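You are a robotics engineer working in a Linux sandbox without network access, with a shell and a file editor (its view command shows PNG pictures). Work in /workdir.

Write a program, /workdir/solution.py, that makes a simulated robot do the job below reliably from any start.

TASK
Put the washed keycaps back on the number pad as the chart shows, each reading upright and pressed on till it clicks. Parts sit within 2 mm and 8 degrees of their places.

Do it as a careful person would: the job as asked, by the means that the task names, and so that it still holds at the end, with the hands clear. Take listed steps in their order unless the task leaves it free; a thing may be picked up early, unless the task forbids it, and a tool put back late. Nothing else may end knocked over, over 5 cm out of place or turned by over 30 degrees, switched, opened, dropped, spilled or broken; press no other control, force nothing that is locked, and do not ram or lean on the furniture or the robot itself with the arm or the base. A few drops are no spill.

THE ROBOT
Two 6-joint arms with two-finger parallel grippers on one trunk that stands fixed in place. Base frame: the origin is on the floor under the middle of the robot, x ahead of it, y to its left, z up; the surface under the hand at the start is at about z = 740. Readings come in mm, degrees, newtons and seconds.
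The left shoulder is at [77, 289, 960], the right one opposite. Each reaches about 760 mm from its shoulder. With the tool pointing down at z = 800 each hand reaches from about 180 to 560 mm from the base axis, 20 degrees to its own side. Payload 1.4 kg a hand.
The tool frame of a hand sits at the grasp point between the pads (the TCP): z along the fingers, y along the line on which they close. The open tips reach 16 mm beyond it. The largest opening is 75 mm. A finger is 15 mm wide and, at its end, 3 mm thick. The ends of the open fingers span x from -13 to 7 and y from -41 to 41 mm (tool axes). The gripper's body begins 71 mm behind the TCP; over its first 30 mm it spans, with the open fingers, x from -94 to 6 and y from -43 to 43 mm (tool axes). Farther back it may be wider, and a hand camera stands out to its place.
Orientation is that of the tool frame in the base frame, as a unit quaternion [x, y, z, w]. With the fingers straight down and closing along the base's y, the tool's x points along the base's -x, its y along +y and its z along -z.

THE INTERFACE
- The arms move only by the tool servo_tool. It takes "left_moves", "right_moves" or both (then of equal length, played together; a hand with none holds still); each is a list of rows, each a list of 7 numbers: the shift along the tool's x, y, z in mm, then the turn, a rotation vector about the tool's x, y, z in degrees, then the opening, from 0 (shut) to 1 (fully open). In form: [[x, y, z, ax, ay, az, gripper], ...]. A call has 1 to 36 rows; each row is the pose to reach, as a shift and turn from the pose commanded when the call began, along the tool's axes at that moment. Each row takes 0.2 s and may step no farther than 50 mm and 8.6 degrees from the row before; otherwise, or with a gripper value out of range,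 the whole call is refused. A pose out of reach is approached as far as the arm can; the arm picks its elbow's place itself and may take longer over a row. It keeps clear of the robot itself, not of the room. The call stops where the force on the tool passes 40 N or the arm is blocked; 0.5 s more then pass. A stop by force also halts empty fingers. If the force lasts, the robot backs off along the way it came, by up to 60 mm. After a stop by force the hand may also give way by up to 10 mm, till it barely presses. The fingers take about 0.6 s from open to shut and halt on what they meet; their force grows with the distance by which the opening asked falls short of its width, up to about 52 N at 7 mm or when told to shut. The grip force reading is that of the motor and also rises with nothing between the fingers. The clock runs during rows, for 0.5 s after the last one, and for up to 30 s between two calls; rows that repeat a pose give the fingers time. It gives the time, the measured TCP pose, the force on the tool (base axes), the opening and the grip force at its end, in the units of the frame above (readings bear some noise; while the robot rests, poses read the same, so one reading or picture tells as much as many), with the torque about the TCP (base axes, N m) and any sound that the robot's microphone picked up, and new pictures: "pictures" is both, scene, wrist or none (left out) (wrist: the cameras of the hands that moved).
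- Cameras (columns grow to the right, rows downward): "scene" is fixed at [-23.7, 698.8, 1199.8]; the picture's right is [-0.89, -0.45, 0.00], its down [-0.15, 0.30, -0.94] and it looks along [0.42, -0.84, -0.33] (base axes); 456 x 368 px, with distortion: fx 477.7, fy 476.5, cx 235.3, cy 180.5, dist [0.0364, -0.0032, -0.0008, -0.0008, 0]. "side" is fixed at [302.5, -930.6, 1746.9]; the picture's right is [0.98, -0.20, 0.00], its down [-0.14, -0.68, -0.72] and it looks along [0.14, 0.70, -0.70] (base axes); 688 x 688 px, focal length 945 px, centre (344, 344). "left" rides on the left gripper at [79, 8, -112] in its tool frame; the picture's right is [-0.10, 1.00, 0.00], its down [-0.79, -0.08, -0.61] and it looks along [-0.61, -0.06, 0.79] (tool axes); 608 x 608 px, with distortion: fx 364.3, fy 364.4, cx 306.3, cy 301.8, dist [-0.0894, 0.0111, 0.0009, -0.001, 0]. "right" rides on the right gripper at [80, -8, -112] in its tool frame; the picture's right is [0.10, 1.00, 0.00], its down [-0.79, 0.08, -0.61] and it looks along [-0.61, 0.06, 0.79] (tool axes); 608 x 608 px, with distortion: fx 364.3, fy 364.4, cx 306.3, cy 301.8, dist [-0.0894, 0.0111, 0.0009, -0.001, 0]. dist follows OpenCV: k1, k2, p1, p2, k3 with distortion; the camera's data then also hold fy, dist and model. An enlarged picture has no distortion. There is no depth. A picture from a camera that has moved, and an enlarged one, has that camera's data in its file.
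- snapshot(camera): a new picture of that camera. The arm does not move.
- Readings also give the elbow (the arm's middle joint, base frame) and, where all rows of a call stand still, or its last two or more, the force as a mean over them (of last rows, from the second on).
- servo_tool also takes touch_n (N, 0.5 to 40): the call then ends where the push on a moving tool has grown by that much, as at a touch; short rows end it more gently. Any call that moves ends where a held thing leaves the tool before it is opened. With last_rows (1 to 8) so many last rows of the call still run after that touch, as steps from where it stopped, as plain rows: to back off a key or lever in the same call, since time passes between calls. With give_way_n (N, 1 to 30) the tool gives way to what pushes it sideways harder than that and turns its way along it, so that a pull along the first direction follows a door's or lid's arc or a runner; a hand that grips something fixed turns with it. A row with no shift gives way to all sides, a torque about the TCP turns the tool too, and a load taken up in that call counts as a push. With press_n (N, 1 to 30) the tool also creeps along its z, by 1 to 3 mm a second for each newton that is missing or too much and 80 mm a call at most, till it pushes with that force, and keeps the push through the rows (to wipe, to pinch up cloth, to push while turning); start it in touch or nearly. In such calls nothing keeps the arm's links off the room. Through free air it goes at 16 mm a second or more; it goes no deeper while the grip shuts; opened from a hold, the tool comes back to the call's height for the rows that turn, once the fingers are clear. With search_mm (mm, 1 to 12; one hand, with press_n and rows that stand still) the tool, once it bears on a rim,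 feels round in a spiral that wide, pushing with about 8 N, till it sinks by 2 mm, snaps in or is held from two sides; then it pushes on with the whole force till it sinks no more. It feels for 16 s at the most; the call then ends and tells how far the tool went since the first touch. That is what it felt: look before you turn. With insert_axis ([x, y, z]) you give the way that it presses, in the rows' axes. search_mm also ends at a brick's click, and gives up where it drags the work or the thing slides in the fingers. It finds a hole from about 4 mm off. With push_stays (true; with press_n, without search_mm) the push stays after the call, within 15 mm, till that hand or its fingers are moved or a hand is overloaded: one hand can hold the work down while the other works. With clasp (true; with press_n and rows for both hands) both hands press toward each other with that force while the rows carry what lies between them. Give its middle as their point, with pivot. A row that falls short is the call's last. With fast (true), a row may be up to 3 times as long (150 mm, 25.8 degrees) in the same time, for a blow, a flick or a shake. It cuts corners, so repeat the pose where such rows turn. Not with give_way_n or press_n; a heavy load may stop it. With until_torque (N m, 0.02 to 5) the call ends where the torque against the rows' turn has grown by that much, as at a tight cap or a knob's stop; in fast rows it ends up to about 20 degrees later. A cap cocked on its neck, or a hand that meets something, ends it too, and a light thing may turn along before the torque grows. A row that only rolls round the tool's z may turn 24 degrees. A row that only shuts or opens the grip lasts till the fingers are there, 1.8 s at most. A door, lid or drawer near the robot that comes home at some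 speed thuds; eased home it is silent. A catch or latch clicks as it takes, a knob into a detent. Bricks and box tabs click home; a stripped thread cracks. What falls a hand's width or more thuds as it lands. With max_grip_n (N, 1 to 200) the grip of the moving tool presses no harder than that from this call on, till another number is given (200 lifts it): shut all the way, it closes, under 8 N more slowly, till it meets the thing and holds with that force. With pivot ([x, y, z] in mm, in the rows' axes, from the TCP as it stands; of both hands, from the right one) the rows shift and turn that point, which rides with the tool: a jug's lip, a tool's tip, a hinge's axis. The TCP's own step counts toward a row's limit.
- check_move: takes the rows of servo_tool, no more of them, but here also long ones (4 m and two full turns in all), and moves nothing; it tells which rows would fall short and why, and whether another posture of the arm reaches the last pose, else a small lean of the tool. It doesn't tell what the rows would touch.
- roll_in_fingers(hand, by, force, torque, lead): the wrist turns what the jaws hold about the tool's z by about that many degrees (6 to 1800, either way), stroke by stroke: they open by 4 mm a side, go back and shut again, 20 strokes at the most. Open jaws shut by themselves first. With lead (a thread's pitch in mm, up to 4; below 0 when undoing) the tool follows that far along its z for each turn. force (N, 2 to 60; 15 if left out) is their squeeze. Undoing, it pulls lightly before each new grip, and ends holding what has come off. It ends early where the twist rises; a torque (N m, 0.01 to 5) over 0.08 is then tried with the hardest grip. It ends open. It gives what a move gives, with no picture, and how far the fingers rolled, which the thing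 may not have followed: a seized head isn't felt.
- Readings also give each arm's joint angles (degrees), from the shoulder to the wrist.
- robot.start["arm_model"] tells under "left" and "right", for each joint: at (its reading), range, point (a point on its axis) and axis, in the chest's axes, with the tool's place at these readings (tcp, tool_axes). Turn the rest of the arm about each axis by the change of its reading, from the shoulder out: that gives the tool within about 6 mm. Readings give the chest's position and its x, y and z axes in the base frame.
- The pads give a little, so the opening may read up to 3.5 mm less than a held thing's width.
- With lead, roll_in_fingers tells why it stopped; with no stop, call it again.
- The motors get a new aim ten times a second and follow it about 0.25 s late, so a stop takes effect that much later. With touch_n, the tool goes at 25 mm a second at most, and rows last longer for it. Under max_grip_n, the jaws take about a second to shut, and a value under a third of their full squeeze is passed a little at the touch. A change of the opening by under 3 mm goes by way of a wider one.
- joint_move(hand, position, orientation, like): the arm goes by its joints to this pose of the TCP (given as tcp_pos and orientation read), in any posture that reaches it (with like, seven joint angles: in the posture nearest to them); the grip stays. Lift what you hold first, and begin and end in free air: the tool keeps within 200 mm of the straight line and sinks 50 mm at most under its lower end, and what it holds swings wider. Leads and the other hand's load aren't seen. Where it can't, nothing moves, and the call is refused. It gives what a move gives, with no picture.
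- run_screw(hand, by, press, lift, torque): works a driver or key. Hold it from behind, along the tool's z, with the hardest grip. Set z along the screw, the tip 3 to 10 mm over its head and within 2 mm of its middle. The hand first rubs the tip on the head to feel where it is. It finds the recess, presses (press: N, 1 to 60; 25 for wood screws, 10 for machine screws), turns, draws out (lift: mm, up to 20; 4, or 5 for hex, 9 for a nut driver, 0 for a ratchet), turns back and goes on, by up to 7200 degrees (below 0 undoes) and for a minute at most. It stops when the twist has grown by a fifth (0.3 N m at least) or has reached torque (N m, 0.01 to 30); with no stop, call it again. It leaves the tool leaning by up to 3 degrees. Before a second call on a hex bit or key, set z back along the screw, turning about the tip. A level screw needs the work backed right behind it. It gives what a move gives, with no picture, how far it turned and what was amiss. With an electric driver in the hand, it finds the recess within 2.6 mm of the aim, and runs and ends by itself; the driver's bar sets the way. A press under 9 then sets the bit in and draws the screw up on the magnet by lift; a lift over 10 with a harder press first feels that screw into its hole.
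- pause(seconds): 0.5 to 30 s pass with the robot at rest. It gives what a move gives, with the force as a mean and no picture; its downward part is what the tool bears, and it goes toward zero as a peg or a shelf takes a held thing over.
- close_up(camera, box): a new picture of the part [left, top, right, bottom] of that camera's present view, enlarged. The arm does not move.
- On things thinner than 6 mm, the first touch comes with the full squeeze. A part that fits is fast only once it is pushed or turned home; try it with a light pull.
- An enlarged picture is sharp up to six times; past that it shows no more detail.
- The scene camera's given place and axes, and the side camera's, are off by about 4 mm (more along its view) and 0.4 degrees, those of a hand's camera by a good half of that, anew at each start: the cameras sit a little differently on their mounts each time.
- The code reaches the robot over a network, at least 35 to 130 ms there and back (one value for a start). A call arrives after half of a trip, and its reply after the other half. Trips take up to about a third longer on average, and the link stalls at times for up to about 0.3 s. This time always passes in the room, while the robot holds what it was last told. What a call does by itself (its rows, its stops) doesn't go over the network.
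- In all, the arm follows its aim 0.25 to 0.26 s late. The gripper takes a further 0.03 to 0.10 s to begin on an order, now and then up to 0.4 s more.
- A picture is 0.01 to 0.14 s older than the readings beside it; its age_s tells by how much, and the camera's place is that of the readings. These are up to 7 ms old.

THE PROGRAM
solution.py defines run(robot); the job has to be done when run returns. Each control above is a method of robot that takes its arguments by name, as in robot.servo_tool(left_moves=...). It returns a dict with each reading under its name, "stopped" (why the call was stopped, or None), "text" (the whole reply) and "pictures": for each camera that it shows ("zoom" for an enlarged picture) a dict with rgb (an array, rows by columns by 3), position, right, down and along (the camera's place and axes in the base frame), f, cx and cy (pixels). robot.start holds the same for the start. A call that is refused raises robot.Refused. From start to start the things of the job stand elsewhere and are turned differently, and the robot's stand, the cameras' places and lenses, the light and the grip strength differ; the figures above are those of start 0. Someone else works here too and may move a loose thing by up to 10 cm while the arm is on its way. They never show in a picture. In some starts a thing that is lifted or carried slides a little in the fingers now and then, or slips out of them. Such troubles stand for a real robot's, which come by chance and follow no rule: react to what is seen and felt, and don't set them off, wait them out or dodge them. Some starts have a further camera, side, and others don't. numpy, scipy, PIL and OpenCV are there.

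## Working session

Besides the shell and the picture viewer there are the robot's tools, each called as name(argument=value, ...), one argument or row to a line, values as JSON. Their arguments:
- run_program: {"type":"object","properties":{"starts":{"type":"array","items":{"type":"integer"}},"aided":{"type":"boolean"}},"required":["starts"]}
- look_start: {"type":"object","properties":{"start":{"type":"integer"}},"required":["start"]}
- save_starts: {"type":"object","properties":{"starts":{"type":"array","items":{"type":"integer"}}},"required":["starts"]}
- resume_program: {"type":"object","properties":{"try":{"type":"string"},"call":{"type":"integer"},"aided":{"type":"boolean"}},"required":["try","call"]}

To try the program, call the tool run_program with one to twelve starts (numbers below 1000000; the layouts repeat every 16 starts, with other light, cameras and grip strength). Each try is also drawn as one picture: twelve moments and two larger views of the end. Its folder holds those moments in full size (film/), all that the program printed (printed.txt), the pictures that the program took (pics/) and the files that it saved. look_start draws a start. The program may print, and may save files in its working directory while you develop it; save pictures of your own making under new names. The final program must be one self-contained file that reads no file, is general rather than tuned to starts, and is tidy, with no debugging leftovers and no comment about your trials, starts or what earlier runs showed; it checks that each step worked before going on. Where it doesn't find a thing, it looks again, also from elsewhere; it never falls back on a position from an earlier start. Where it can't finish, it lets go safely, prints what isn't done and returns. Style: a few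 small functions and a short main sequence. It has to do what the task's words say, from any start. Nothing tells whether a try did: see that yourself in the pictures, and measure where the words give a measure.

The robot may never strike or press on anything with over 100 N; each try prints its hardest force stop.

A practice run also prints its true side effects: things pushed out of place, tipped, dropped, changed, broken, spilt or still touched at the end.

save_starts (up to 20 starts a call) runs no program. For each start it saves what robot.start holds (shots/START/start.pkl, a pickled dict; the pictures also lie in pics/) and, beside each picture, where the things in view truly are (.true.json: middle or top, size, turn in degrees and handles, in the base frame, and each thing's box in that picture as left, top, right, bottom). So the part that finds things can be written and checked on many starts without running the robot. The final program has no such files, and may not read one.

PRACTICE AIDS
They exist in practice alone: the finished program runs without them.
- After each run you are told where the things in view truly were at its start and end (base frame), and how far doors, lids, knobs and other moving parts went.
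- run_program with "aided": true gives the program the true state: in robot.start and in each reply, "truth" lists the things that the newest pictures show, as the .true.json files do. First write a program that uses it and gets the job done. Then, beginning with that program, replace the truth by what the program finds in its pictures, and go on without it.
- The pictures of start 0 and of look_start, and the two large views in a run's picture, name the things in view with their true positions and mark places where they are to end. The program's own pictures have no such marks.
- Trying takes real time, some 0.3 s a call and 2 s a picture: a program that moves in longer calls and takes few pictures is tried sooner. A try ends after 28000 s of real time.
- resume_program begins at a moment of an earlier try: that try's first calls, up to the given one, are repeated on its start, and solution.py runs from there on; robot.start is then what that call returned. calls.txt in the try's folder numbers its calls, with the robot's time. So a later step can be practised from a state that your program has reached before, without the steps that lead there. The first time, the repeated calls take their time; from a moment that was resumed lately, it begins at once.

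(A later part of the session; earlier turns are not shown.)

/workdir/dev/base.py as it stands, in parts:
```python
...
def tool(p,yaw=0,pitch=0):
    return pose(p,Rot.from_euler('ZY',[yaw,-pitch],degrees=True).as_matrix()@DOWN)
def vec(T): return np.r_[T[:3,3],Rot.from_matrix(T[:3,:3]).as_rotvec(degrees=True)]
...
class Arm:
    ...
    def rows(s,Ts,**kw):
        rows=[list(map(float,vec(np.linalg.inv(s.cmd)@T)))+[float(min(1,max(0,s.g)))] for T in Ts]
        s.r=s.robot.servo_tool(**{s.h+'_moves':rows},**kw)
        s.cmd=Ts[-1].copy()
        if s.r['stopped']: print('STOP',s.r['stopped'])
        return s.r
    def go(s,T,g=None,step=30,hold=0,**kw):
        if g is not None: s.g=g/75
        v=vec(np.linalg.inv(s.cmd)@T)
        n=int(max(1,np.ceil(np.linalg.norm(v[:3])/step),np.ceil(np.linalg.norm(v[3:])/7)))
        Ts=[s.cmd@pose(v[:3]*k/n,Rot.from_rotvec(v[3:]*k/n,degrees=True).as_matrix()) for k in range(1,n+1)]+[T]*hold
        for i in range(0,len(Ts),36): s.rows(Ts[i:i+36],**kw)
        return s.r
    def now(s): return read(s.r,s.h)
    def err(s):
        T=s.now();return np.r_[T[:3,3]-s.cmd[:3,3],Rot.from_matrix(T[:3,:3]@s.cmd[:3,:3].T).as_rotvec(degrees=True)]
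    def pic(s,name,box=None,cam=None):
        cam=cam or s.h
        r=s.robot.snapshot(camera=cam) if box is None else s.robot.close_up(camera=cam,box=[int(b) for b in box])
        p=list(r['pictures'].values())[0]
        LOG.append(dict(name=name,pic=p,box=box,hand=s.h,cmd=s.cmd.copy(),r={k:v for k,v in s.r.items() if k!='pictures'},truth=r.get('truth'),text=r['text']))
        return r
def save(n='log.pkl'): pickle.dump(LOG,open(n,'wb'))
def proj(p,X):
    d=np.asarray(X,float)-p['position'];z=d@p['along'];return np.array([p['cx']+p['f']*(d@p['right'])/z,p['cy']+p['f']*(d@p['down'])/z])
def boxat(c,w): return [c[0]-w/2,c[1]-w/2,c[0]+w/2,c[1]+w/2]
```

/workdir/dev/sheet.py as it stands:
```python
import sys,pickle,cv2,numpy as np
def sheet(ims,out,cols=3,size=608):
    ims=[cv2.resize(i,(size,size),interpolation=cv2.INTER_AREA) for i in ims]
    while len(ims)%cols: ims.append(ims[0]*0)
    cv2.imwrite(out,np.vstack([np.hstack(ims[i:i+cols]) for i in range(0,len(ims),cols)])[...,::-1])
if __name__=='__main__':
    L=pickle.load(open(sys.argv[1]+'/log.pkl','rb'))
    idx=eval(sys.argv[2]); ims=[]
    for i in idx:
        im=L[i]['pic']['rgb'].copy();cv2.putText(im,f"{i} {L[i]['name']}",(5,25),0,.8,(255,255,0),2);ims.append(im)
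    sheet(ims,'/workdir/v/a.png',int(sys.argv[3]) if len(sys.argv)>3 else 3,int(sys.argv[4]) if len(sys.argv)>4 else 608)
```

View /workdir/v/a.png

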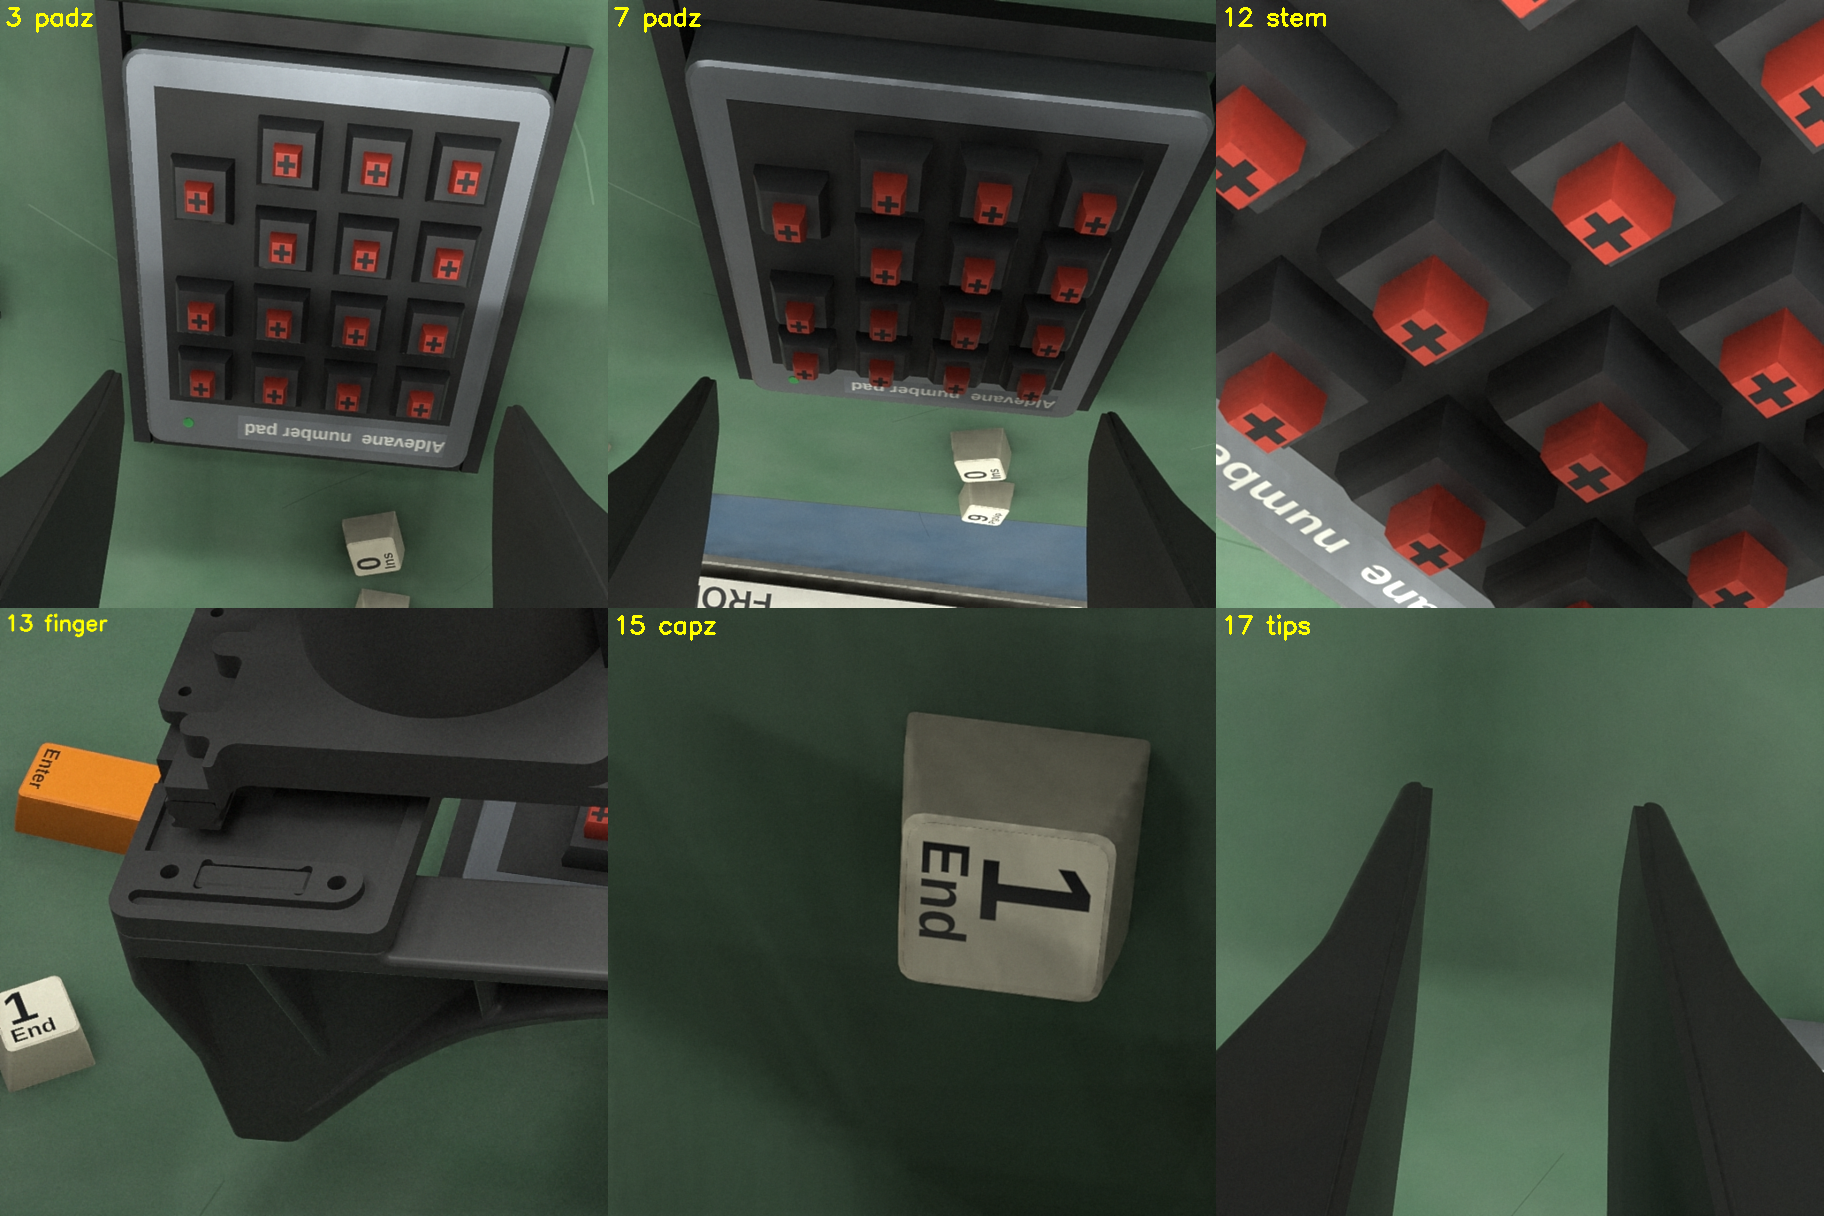

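```bash
cd /workdir; cat >> dev/base.py <<'EOF'
def ik(h,T):
    """joint angles (deg): azimuth, shoulder, elbow, wrist pitch, wrist side, roll; and stretch"""
    z=T[:3,2];W=T[:3,3]-166.4*z-[60,300 if h=='left' else -300,960]
    az=np.arctan2(W[1],W[0]);Rz=Rot.from_euler('z',-az).as_matrix()
    W=Rz@W;z=Rz@z;x=Rz@T[:3,0]
    lean=np.arctan2(z[0],-z[2]);side=np.arcsin(z[1])
    r=W[0]-20-74*np.sin(lean);u=W[2]+74*np.cos(lean);D=np.hypot(r,u)
    d=min(D,516)
    a1=np.arccos((264**2+d*d-252.2**2)/(2*264*d));a2=np.arccos((252.2**2+d*d-264**2)/(2*252.2*d))
    el=np.arctan2(u,r)
    ax=np.array([np.cos(lean),0,np.sin(lean)])
    roll=np.arctan2(np.cross(ax,-x)@z,-x@ax)
    return np.degrees([az,np.pi/2-el-a1,a1+a2,el-a2+np.pi/2-lean,side,roll])+[0,0,13.75,-13.75,0,0],D
def ok(h,T):
    q,D=ik(h,T);return D<505 and abs(q[3])<85 and abs(q[5])<114 and q[2]<170
EOF
cat > dev/e2.py <<'EOF'
def run(robot):
    A={h:Arm(robot,h) for h in ('left','right')}
    things={t['name']:t for t in robot.start['truth']}
    A['left'].go(tool([280,400,950]))
    a=A['right']
    for T in (tool([600,0,800]),tool([150,-100,780]),tool([400,-100,780],170)):
        r=robot.check_move(right_moves=[list(vec(np.linalg.inv(a.cmd)@T))+[1]]);print(r)
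    P=np.array([379,0,765.])
    def aim(X,yaw,pitch,off):
        T=tool([0,0,0],yaw,pitch);T[:3,3]=X-T[:3,:3]@off;return T
    for h in ('right','left'):
        a=A[h]
        if h=='right':
            for p,pitch in (([480,-60,900],45),([450,-60,930],30)):
                a.go(tool(p,0,pitch));a.pic('chart')
        for n,t in things.items():
            if 'keycap' not in n or (t['centre'][1]>0)!=(h=='left'): continue
            X=np.array(t['centre'],float)
            az=np.degrees(np.arctan2(X[1]-(300 if h=='left' else -300),X[0]-60))
            for yaw,off in ((az,[0,0,50]),(az+100,[55,0,45]),(az-70,[25,0,50])):
                for pitch in (0,10,20):
                    T=aim(X,yaw,pitch,np.array(off,float))
                    if ok(h,T):break
                else: print('skip',n);continue
                if (T@[80,0,-112,1])[0]<170: print('near',n);continue
                U=a.cmd.copy();U[2,3]=840;V=T.copy();V[2,3]=840
                a.go(U,step=45);a.go(V,step=45);a.go(T)
                print(n,a.err(),a.r[h+'_joint angles'],ik(h,a.now()))
                c=proj(dict(position=np.array([80,8 if h=='left' else -8,-112]),right=[-.1 if h=='left' else .1,1,0],down=[-.79,-.08 if h=='left' else .08,-.61],along=[-.61,-.06 if h=='left' else .06,.79],f=364,cx=306,cy=302),off)
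                a.pic(n,boxat(c,130))
        a.go(tool([280,400 if h=='left' else -400,950]))
    save()
EOF
cat dev/base.py dev/e2.py > solution.py
```

```text
(no output)
```

run_program(
  starts=[6],
  aided=true,
)

```text
start 6: the program ran to its end; ended at 266 s after 186 calls; force stops 0; side effects: none; picture: runs/005_start6/film.png
truly, at the start (base frame, mm): seven keycap middle [311.0, 134.0, 753.0], turned -79.0 degrees; eight keycap middle [298.0, -43.0, 753.0], turned 118.0 degrees; nine keycap middle [454.0, 14.0, 753.0], turned 130.0 degrees; minus keycap middle [529.0, -162.0, 753.0], turned -108.0 degrees; four keycap middle [344.0, -223.0, 753.0], turned 152.0 degrees; five keycap middle [207.0, 35.0, 753.0], turned 147.0 degrees; six keycap middle [376.0, -103.0, 753.0], turned -107.0 degrees; plus keycap middle [292.0, 205.0, 753.0], turned 178.0 degrees; one keycap middle [458.0, -191.0, 753.0], turned -61.0 degrees; two keycap middle [517.0, -110.0, 753.0], turned 31.0 degrees; three keycap middle [558.0, 176.0, 745.0], turned -46.0 degrees; enter keycap middle [255.0, 45.0, 753.0], turned -179.0 degrees; zero keycap middle [493.0, 98.0, 753.0], turned -113.0 degrees; percent keycap middle [501.0, -216.0, 753.0], turned -171.0 degrees; point keycap middle [356.0, 206.0, 753.0], turned -5.0 degrees; number pad middle [379.0, 0.0, 759.0], turned -90.0 degrees
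truly, at the end (base frame, mm): seven keycap middle [311.0, 134.0, 753.0], turned -79.0 degrees; eight keycap middle [298.0, -43.0, 753.0], turned 118.0 degrees; nine keycap middle [454.0, 14.0, 753.0], turned 130.0 degrees; minus keycap middle [529.0, -162.0, 753.0], turned -108.0 degrees; four keycap middle [344.0, -223.0, 753.0], turned 152.0 degrees; five keycap middle [207.0, 35.0, 753.0], turned 147.0 degrees; six keycap middle [376.0, -103.0, 753.0], turned -107.0 degrees; plus keycap middle [292.0, 205.0, 753.0], turned 178.0 degrees; one keycap middle [458.0, -191.0, 753.0], turned -61.0 degrees; two keycap middle [517.0, -110.0, 753.0], turned 31.0 degrees; three keycap middle [558.0, 176.0, 745.0], turned -46.0 degrees; enter keycap middle [255.0, 45.0, 753.0], turned -179.0 degrees; zero keycap middle [493.0, 98.0, 753.0], turned -113.0 degrees; percent keycap middle [501.0, -216.0, 753.0], turned -171.0 degrees; point keycap middle [356.0, 206.0, 753.0], turned -5.0 degrees; green work board middle [354.0, 0.0, 746.0], turned -90.0 degrees
0.24  -18.67] [70.7, 9.8, 0.0, 118.2, 51.9, 90.2, -40.2] (array([-64.48,   3.11, 125.67,  51.01,   0.15,  46.45]), np.float64(289.1154055347922))
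three keycap [-180.   -187.9    73.3     0.09   -0.24  -33.41] [44.8, 55.1, 0.0, 49.1, 75.6, 90.2, -2.6] (array([-44.52,  42.09,  72.45,  65.29,   0.19,   2.87]), np.float64(449.97856888022807))
three keycap [-151.02 -199.57   76.3    -0.1    -0.57  -33.55] [31.8, 41.4, 0.0, 74.1, 63.9, 90.0, 84.3] (array([-37.49,  40.92,  74.92,  63.6 ,   0.11, -89.95]), np.float64(444.42557365189055))
three keycap [-189.27 -186.85   74.62    0.08   -0.32  -33.18] [48.3, 43.0, 0.0, 68.7, 64.4, 80.8, -68.6] (array([-43.01,  40.17,  75.18,  61.65,  -9.41,  73.93]), np.float64(443.83704272080223))
enter keycap [-203.2    -2.9    74.9    -0.21   -0.16  -33.27] [91.1, 10.8, 0.0, 116.6, 52.3, 90.1, 5.1] (array([-91.88,   1.74, 126.76,  51.26,   0.1 ,  -6.02]), np.float64(285.03363974016827))
enter keycap [-185.72  -27.79   78.6     0.19   -0.43  -33.27] [69.2, -0.2, 0.0, 129.0, 51.1, 90.4, 83.3] (array([-79.45,  -0.39, 129.24,  51.12,   0.46, -93.58]), np.float64(275.67251095325986))
enter keycap [-186.03   17.46   77.4    -0.5    -0.54   24.57] [92.4, 10.6, 0.0, 116.2, 52.8, 90.7, -5.6] (array([-91.4 ,   1.52, 126.37,  51.76,   0.63,   6.62]), np.float64(286.51756205164855))
zero keycap [-239.2   115.5    77.7    -0.33   -0.4    24.44] [20.1, 0.2, 0.0, 127.6, 51.8, 90.0, 19.5] (array([-24.03,  -9.07, 136.08,  52.47,  -0.03, -23.46]), np.float64(249.15991484729557))
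zero keycap [-263.14  117.38   79.2    -0.16   -0.56   24.42] [-3.9, -17.3, 0.0, 143.1, 53.7, 89.9, 95.5] (array([  -9.77,  -14.98,  141.46,   52.95,    0.06, -109.17]), np.float64(227.7214998427991))
zero keycap [-229.22  117.3    78.2    -0.26   -0.23   24.64] [34.9, 2.6, 0.0, 125.0, 52.1, 90.0, -35.5] (array([-28.5 ,  -4.97, 132.43,  52.2 ,  -0.04,  41.87]), np.float64(263.42153226042376))
point keycap [-182.3    16.1   114.1    -0.15   -0.21  -14.79] [33.9, -19.2, 0.0, 134.8, 64.1, 90.1, 1.5] (array([-34.37, -30.41, 141.03,  69.12,  -0.04,  -1.96]), np.float64(229.43141053008125))
point keycap [-169.09   12.39  116.5    -0.1    -0.24  -14.56] [-5.4, -26.7, 0.0, 139.9, 66.6, 89.8, 62.5] (array([-11.32, -30.56, 141.7 ,  68.62,  -0.08, -79.14]), np.float64(226.74881872069102))
point keycap [-189.24   17.48  116.1    -0.24   -0.41  -14.4 ] [55.9, -21.1, 0.0, 135.5, 65.1, 90.2, -46.1] (array([-43.33, -27.98, 139.4 ,  68.11,   0.05,  58.68]), np.float64(236.00127816377804))
```

```bash
cd /workdir; head -32 runs/005_start6/printed.txt | cut -c1-900 | sed 's/np.float64//; s/array//' | awk 'NR<=3{print;next}{print substr($0,1,190)}'; python3 dev/sheet.py runs/005_start6 "[0,1,2,3,4,5]"
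```

```text
{'stopped': None, 'text': 'right hand would fall short: row 1 (row 1: joint 4 at its end (1 is at the shoulder); short by 171.0 mm and 0.0 degrees; no clear posture reaches the last pose from here)', 'right hand would fall short': 'row 1 (row 1: joint 4 at its end (1 is at the shoulder); short by 171.0 mm and 0.0 degrees; no clear posture reaches the last pose from here)', 'truth': [{'name': 'seven keycap', 'centre': [311.0, 134.0, 753.0], 'size': [18.0, 18.0, 11.0], 'yaw': -79.0, 'tilt': 0, 'foot_top_z': [748.0, 759.0]}, {'name': 'eight keycap', 'centre': [298.0, -43.0, 753.0], 'size': [18.0, 18.0, 11.0], 'yaw': 118.0, 'tilt': 0, 'foot_top_z': [748.0, 759.0]}, {'name': 'nine keycap', 'centre': [454.0, 14.0, 753.0], 'size': [18.0, 18.0, 11.0], 'yaw': 130.0, 'tilt': 0, 'foot_top_z': [748.0, 759.0]}, {'name': 'minus keycap', 'centre': [529.0, -162.0, 753.0], 'size': [18.0, 18.0, 11.0], 'ya
{'stopped': None, 'text': "right hand would fall short: row 1 (row 1: the arm would meet the robot's body; short by 30.0 mm and 0.0 degrees; no clear posture reaches the last pose from here)", 'right hand would fall short': "row 1 (row 1: the arm would meet the robot's body; short by 30.0 mm and 0.0 degrees; no clear posture reaches the last pose from here)", 'truth': [{'name': 'seven keycap', 'centre': [311.0, 134.0, 753.0], 'size': [18.0, 18.0, 11.0], 'yaw': -79.0, 'tilt': 0, 'foot_top_z': [748.0, 759.0]}, {'name': 'eight keycap', 'centre': [298.0, -43.0, 753.0], 'size': [18.0, 18.0, 11.0], 'yaw': 118.0, 'tilt': 0, 'foot_top_z': [748.0, 759.0]}, {'name': 'nine keycap', 'centre': [454.0, 14.0, 753.0], 'size': [18.0, 18.0, 11.0], 'yaw': 130.0, 'tilt': 0, 'foot_top_z': [748.0, 759.0]}, {'name': 'minus keycap', 'centre': [529.0, -162.0, 753.0], 'size': [18.0, 18.0, 11.0], 'yaw':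 -108.0, 't
{'stopped': None, 'text': 'right hand would fall short: row 1 (row 1: joint 6 at its end (1 is at the shoulder); short by 20.0 mm and 16.0 degrees; no clear posture reaches the last pose from here)', 'right hand would fall short': 'row 1 (row 1: joint 6 at its end (1 is at the shoulder); short by 20.0 mm and 16.0 degrees; no clear posture reaches the last pose from here)', 'truth': [{'name': 'seven keycap', 'centre': [311.0, 134.0, 753.0], 'size': [18.0, 18.0, 11.0], 'yaw': -79.0, 'tilt': 0, 'foot_top_z': [748.0, 759.0]}, {'name': 'eight keycap', 'centre': [298.0, -43.0, 753.0], 'size': [18.0, 18.0, 11.0], 'yaw': 118.0, 'tilt': 0, 'foot_top_z': [748.0, 759.0]}, {'name': 'nine keycap', 'centre': [454.0, 14.0, 753.0], 'size': [18.0, 18.0, 11.0], 'yaw': 130.0, 'tilt': 0, 'foot_top_z': [748.0, 759.0]}, {'name': 'minus keycap', 'centre': [529.0, -162.0, 753.0], 'size': [18.0, 18.0, 11.0], 'ya
eight keycap [-0.2   1.9   0.7  -0.07 -0.41 -0.02] [47.6, 36.6, 0.0, 97.6, 45.6, 90.3, 0.4] (([ 47.6 ,  28.57, 111.05,  40.16,  -0.35,   0.42]), (341.136217973915))
eight keycap [ 0.53 -0.3  18.1   0.19 -0.17 -0.08] [63.4, 26.2, 0.0, 111.4, 42.2, 90.0, -83.8] (([ 56.15,  25.82, 111.96,  41.97,  -0.04, -90.97]), (338.0565413755176))
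eight keycap [-0.55  0.79 17.9  -0.14 -0.09  0.07] [37.6, 31.9, 0.0, 101.0, 47.1, 90.1, 60.3] (([ 43.68,  28.17, 106.99,  44.87,  -0.16,  66.41]), (354.6352682313232))
minus keycap [-19.5    9.4   14.8   -0.13   0.1   -3.54] [17.7, 68.2, 0.0, 35.5, 76.4, 90.1, 4.9] (([18.19, 52.46, 65.68, 62.  , -0.09,  5.33]), (464.1265411242232))
minus keycap [-14.55  10.33  19.5    0.07  -0.32  -3.39] [30.0, 52.9, 0.0, 65.0, 61.8, 90.2, -82.9] (([ 24.71,  52.02,  66.55,  61.11,  -0.07, -88.29]), (462.3873248232688))
minus keycap [-19.23   8.02  17.9   -0.    -0.26  -3.21] [10.4, 58.9, 0.0, 52.8, 68.1, 90.0, 67.2] (([15.19, 54.11, 61.89, 63.76, -0.08, 72.01]), (471.3426659597305))
four keycap [-21.2   20.    17.     0.03  -0.23  -3.69] [19.1, 21.5, 0.0, 117.4, 40.9, 90.0, 7.6] (([ 20.29,  13.43, 128.64,  37.71,  -0.06,   8.82]), (277.964098412975))
four keycap [-19.01  20.82  16.9    0.23  -0.28  -3.25] [39.9, 16.6, 0.0, 125.8, 37.2, 90.0, -72.0] (([ 31.4 ,  14.65, 128.51,  36.48,   0.04, -80.52]), (278.4238140534546))
four keycap [-23.    19.94  15.7   -0.05  -0.1   -3.17] [7.5, 17.6, 0.0, 123.3, 38.9, 90.0, 65.5] (([ 15.57,  14.8 , 127.2 ,  37.92,  -0.08,  73.57]), (283.37797638569174))
six keycap [-14.8   17.9   18.     0.06  -0.22  -3.56] [34.8, 38.4, 0.0, 90.1, 51.3, 90.1, 6.4] (([ 35.54,  29.88, 104.24,  45.67,  -0.08,   7.17]), (363.53592560020405))
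six keycap [-13.24  19.79  17.8   -0.09  -0.21  -3.38] [50.8, 32.0, 0.0, 102.3, 45.7, 90.2, -77.7] (([ 44.19,  30.63, 104.41,  44.89,  -0.22, -84.37]), (363.006082044746))
six keycap [-15.28  17.01  17.4   -0.    -0.36  -3.27] [25.7, 34.0, 0.0, 97.7, 48.0, 90.2, 67.0] (([ 31.88,  31.18, 102.29,  46.22,  -0.2 ,  73.21]), (369.7058184200325))
one keycap [-20.4   14.    18.6    0.13  -0.1   -3.27] [17.4, 44.1, 0.0, 80.0, 55.7, 89.9, 5.4] (([18.01, 35.06, 95.59, 49.21,  0.09,  5.96]), (390.1280745793485))
one keycap [-17.88  15.58  17.     0.1   -0.06  -3.55] [32.3, 36.8, 0.0, 94.4, 48.7, 89.9, -79.5] (([ 26.02,  35.72,  96.18,  48.01,   0.06, -85.74]), (388.3996058292926))
one keycap [-22.65  13.5   17.2    0.1   -0.05  -2.96] [8.9, 39.5, 0.0, 88.5, 52.0, 89.9, 66.5] (([14.64, 36.39, 93.71, 49.82,  0.08, 72.29]), (395.6228531118008))
two keycap [-22.6    1.7   15.2    0.07  -0.34  -9.95] [22.9, 67.9, 0.0, 36.1, 75.7, 90.2, 10.3] (([23.85, 52.38, 65.72, 61.56, -0.1 , 11.22]), (464.0382010497903))
two keycap [-12.99   7.45  17.1    0.14  -0.47  -9.73] [35.6, 56.3, 0.0, 59.2, 64.0, 90.2, -77.1] (([ 30.52,  54.07,  63.31,  62.16,  -0.16, -82.32]), (468.6997371865414))
two keycap [-25.11  -0.69  17.8    0.18  -0.45  -9.7 ] [15.8, 56.8, 0.0, 56.8, 66.0, 90.0, 72.9] (([20.86, 53.51, 63.02, 62.98, -0.04, 77.99]), (469.24402406141627))
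percent keycap [-37.4    6.7   16.7    0.39  -0.42  -9.64] [11.5, 47.5, 0.0, 74.2, 57.7, 89.8, 10.4] (([12.57, 38.21, 90.74, 50.53,  0.24, 11.42]), (404.0764847629318))
percent keycap [-29.58   9.68  17.3    0.34  -0.51  -9.91] [26.1, 41.2, 0.0, 86.6, 51.5, 89.9, -74.8] (([ 20.28,  39.4 ,  89.78,  50.21,   0.09, -80.59]), (406.7525758307486))
percent keycap [-43.9    5.28  17.4    0.27  -0.68  -9.44] [3.5, 40.7, 0.0, 86.3, 52.4, 89.8, 72.2] (([ 9.35, 38.33, 90.36, 50.59,  0.1 , 78.  ]), (405.15339623874274))
seven keycap [-0.1  -1.5   0.1  -0.14 -0.08  0.12] [33.7, 27.7, 0.0, 112.7, 39.5, 89.9, 0.3] (([-33.68,  19.94, 124.57,  35.34,  -0.08,  -0.33]), (293.21376210638414))
seven keycap [ 0.49  1.35 -0.3   0.19 -0.29 -0.09] [14.4, 20.5, 0.0, 125.4, 33.9, 90.2, 80.8] (([-22.83,  19.81, 126.41,  33.59,   0.29, -89.26]), (286.3417418020634))
seven keycap [-0.07  2.11  1.1   0.16 -0.02  0.24] [44.6, 24.9, 0.0, 116.9, 38.4, 90.1, -58.6] (([-37.59,  21.25, 122.33,  36.5 ,   0.14,  65.64]), (301.45449317087235))
nine keycap [-5.6   6.2   0.   -0.07 -0.22 -2.2 ] [36.0, 71.0, 0.0, 33.3, 75.5, 90.1, -2.2] (([-35.79,  54.64,  65.08,  60.06,   0.07,   2.38]), (465.3022503157697))
nine keycap [-3.49  2.96  0.1  -0.1  -0.06 -2.18] [24.1, 54.7, 0.0, 66.2, 59.0, 90.0, 85.9] (([-29.38,  54.42,  66.66,  58.82,  -0.06, -91.23]), (462.17800195542185))
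nine keycap [-6.62  4.93  0.9  -0.21 -0.3  -2.  ] [43.4, 62.5, 0.0, 49.8, 67.4, 90.0, -64.6] (([-38.73,  56.91,  60.56,  62.17,   0.02,  69.25]), (473.75704286728376))
near five keycap
five keycap [-3.73 12.07 -0.1  -0.18 -0.18 -2.08] [40.9, 19.1, 0.0, 127.5, 33.2, 89.9, 77.9] (([-49.58,  18.07, 128.89,  32.78,   0.02, -86.52]), (277.0185830256509))
```

View /workdir/v/a.png

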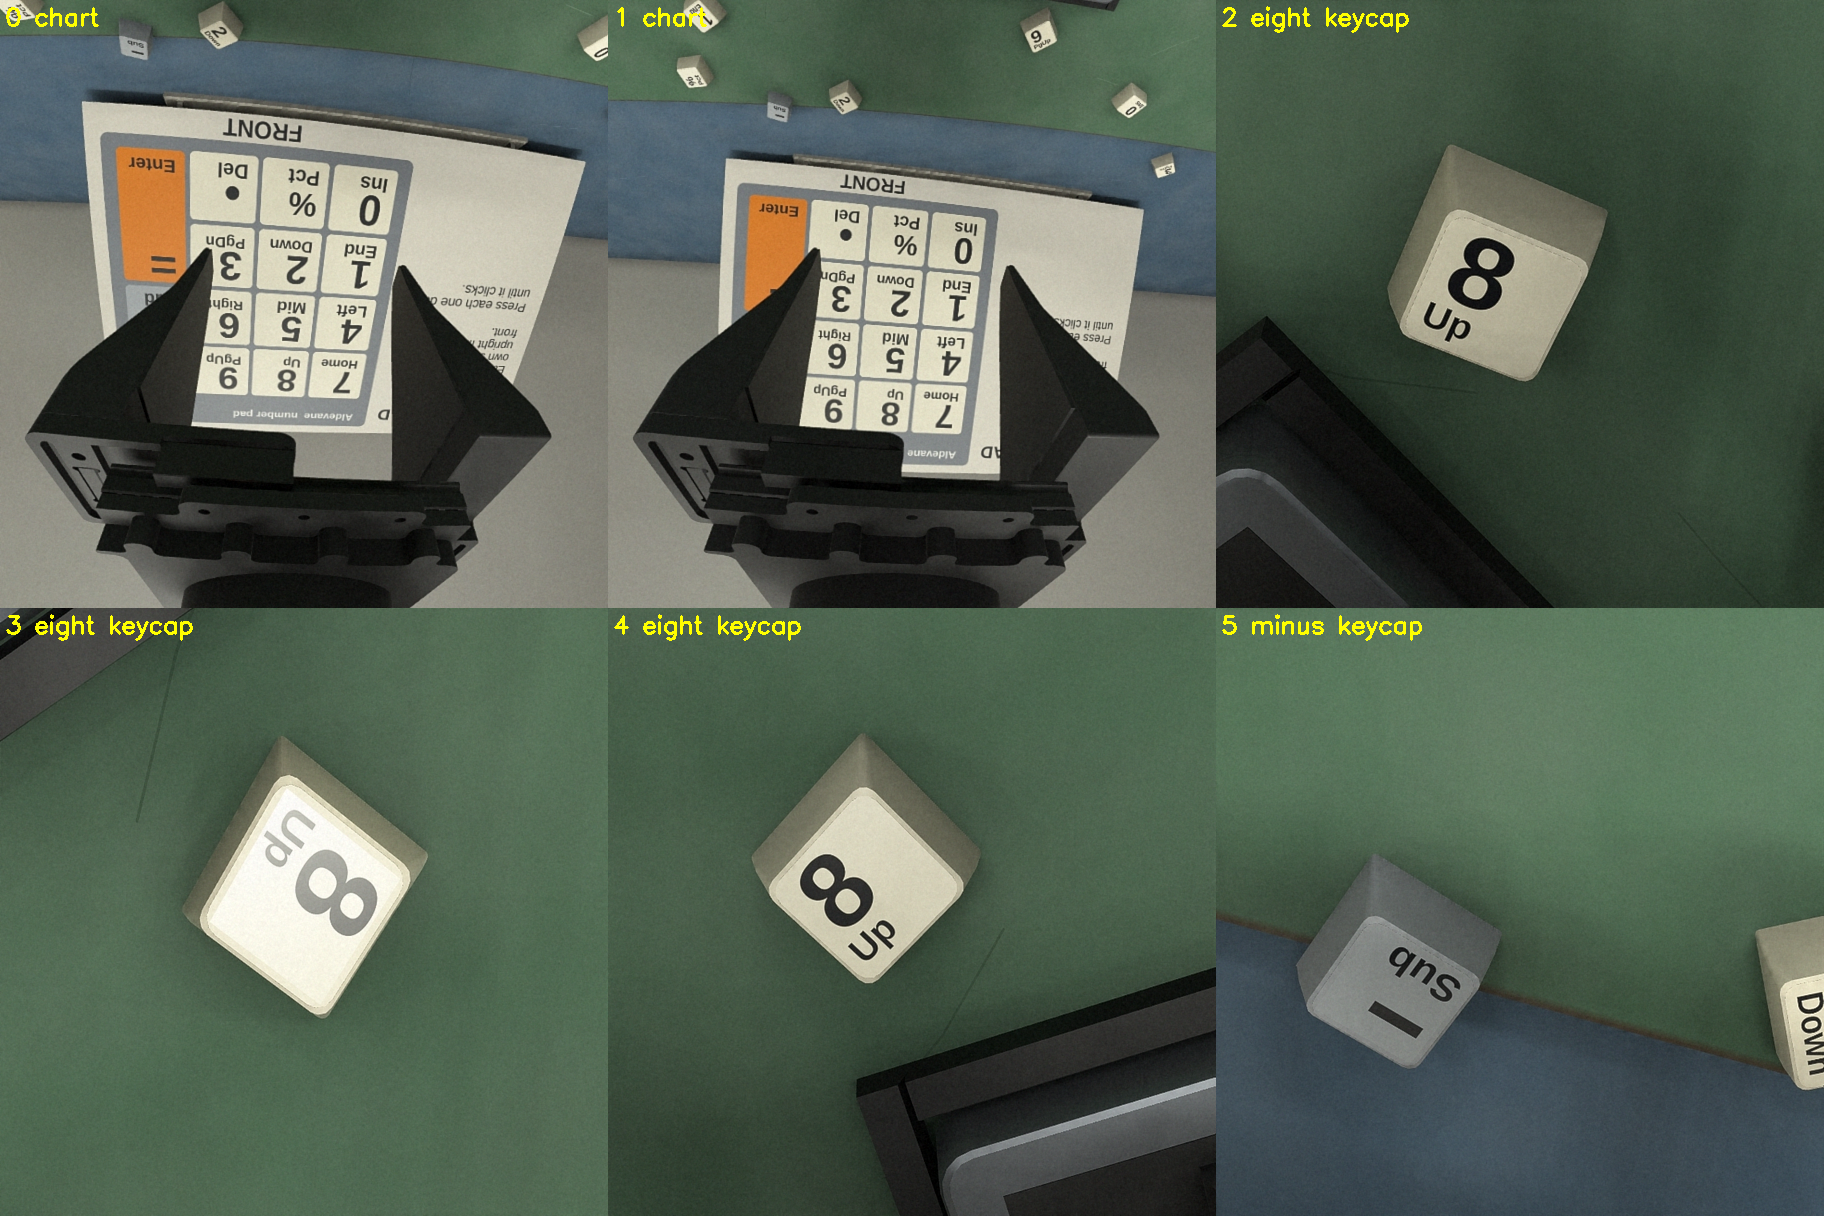

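```bash
cd /workdir; sed -i 's/W=T\[:3,3\]-166.4\*z-/W=T[:3,3]-166.4*z-44*T[:3,0]-/' dev/base.py
cat >> dev/base.py <<'EOF'
def aim(X,yaw,pitch,off):
    T=tool([0,0,0],yaw,pitch);T[:3,3]=np.asarray(X,float)-T[:3,:3]@np.asarray(off,float);return T
def pix(h,off):
    s=1 if h=='left' else -1
    return proj(dict(position=np.array([80,8*s,-112]),right=[-.1*s,1,0],down=[-.79,-.08*s,-.61],along=[-.61,-.06*s,.79],f=364,cx=306,cy=302),off)
EOF
cat > dev/e3.py <<'EOF'
def run(robot):
    A={h:Arm(robot,h) for h in ('left','right')}
    A['left'].go(tool([280,400,950]))
    h='right';a=A[h]
    P=np.array([479,0,771.])
    off=[5,0,50]
    a.go(aim(P+[0,0,40],0,25,off))
    for yaw,pitch in [(0,25),(0,35),(-30,30),(-60,20),(35,20),(35,35),(90,20),(90,35),(130,5),(90,20),(0,25)]:
        T=aim(P,yaw,pitch,off)
        if not ok(h,T): print('skip',yaw,pitch,ik(h,T));continue
        a.go(T);print(yaw,pitch,a.err(),a.r[h+'_joint angles'],ik(h,a.now()))
        a.pic('pose',boxat(pix(h,off),230))
    T0=a.cmd.copy()
    for ax in range(3):
        for d in [1,2,3,4,5,4,3,2,1,0,-1,-2,-3,0]:
            T=T0.copy();T[ax,3]+=d
            a.go(T);a.pic(f'step{ax} {d}',boxat(pix(h,off),230))
    rng=np.random.default_rng(0)
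    for k in range(10):
        T=T0.copy();T[:3,3]+=rng.uniform(-3,3,3)
        Ts=[]
        for i in range(12):
            amp=(1-i/12)*(-1)**i
            U=T.copy();U[:3,3]+=amp*np.array([-1,5,5]);U[:3,:3]=Rot.from_rotvec(amp*np.array([1,1,1.]),degrees=True).as_matrix()@U[:3,:3];Ts.append(U)
        a.rows(Ts+[T]);a.pic('dither',boxat(pix(h,off),230))
    save()
EOF
cat dev/base.py dev/e3.py > solution.py
```

```text
(no output)
```

run_program(
  starts=[0],
  aided=true,
)

```text
start 0: the program ran to its end; ended at 89 s after 124 calls; force stops 0; side effects: none; picture: runs/006_start0/film.png
truly, at the start (base frame, mm): seven keycap middle [423.0, -130.0, 753.0], turned -178.0 degrees; eight keycap middle [611.0, -96.0, 753.0], turned -146.0 degrees; nine keycap middle [490.0, -222.0, 753.0], turned 11.0 degrees; minus keycap middle [334.0, 68.0, 753.0], turned 66.0 degrees; four keycap middle [450.0, -225.0, 753.0], turned 21.0 degrees; five keycap middle [352.0, -165.0, 753.0], turned -78.0 degrees; six keycap middle [517.0, 69.0, 753.0], turned -180.0 degrees; plus keycap middle [508.0, 176.0, 753.0], turned 57.0 degrees; one keycap middle [319.0, -50.0, 753.0], turned 150.0 degrees; two keycap middle [287.0, 18.0, 753.0], turned 65.0 degrees; three keycap middle [648.0, 19.0, 745.0], turned 88.0 degrees; enter keycap middle [440.0, -76.0, 753.0], turned -71.0 degrees; zero keycap middle [387.0, -212.0, 753.0], turned 79.0 degrees; percent keycap middle [305.0, -128.0, 753.0], turned -164.0 degrees; point keycap middle [390.0, 20.0, 753.0], turned -59.0 degrees; green work board middle [454.0, 0.0, 746.0], turned -90.0 degrees
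truly, at the end (base frame, mm): seven keycap middle [423.0, -130.0, 753.0], turned -178.0 degrees; eight keycap middle [611.0, -96.0, 753.0], turned -146.0 degrees; nine keycap middle [490.0, -222.0, 753.0], turned 11.0 degrees; minus keycap middle [334.0, 68.0, 753.0], turned 66.0 degrees; four keycap middle [450.0, -225.0, 753.0], turned 21.0 degrees; five keycap middle [352.0, -165.0, 753.0], turned -78.0 degrees; six keycap middle [517.0, 69.0, 753.0], turned -180.0 degrees; plus keycap middle [508.0, 176.0, 753.0], turned 57.0 degrees; one keycap middle [319.0, -50.0, 753.0], turned 150.0 degrees; two keycap middle [287.0, 18.0, 753.0], turned 65.0 degrees; three keycap middle [648.0, 19.0, 745.0], turned 88.0 degrees; enter keycap middle [440.0, -76.0, 753.0], turned -71.0 degrees; zero keycap middle [387.0, -212.0, 753.0], turned 79.0 degrees; percent keycap middle [305.0, -128.0, 753.0], turned -164.0 degrees; point keycap middle [390.0, 20.0, 753.0], turned -59.0 degrees; number pad middle [479.0, 0.0, 759.0], turned -90.0 degrees
0 25 [-1.    1.4   0.37  0.22  0.04  0.05] [39.0, 47.2, 0.0, 75.4, 37.3, 105.2, 36.4] (array([ 39.02,  47.19,  75.45,  37.34, -15.23,  36.32]), np.float64(443.21051773993486))
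0 35 [-0.82  0.9  -1.23  0.03  0.09 -0.11] [42.0, 41.0, 0.0, 90.7, 20.9, 112.5, 36.5] (array([ 41.98,  40.98,  90.76,  20.86, -22.54,  36.54]), np.float64(404.0266697566144))
-30 30 [ 0.    0.07  0.1  -0.06  0.02  0.21] [42.6, 54.1, 0.0, 63.1, 52.9, 118.4, 69.8] (array([ 42.61,  54.13,  63.1 ,  52.91, -28.49,  69.87]), np.float64(469.0925612904977))
skip -60 20 (array([ 38.68,  72.7 ,  25.02,  85.42, -19.76,  99.23]), np.float64(513.7059975944998))
35 20 [ 1.16  0.81 -0.19  0.31 -0.19 -0.2 ] [35.6, 49.4, 0.0, 70.9, 39.5, 90.2, 0.8] (array([35.59, 49.35, 70.94, 39.38, -0.13,  0.8 ]), np.float64(453.27009817954))
35 35 [-0.16 -0.5  -1.33  0.02  0.11  0.04] [35.7, 36.4, 0.0, 100.2, 8.4, 90.3, 0.5] (array([ 35.64,  36.43, 100.11,   8.54,  -0.28,   0.55]), np.float64(376.49522280353256))
90 20 [ 0.    0.2   0.91  0.27 -0.38 -0.15] [33.0, 54.8, 0.0, 60.0, 53.5, 73.3, -55.2] (array([ 33.01,  54.75,  59.96,  53.55,  16.65, -55.19]), np.float64(474.80819037802945))
90 35 [-1.   -0.82 -0.53 -0.28  0.2  -0.11] [27.3, 47.3, 0.0, 78.0, 37.2, 59.6, -57.7] (array([ 27.3 ,  47.28,  77.96,  37.23,  30.46, -57.72]), np.float64(437.31700150955845))
skip 130 5 (array([ 38.93,  66.35,  37.65,  76.1 ,   5.  , -91.07]), np.float64(505.021792768556))
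90 20 [ 0.8   0.1   1.21  0.28 -0.14  0.31] [32.9, 55.3, 0.0, 58.9, 54.5, 73.0, -55.7] (array([ 32.89,  55.26,  58.92,  54.45,  16.91, -55.74]), np.float64(476.6313038536603))
0 25 [ 0.1   0.5  -0.23  0.14 -0.18 -0.09] [38.9, 47.2, 0.0, 75.7, 37.0, 105.5, 36.2] (array([ 38.93,  47.21,  75.59,  37.05, -15.44,  36.29]), np.float64(442.87479616219287))
```

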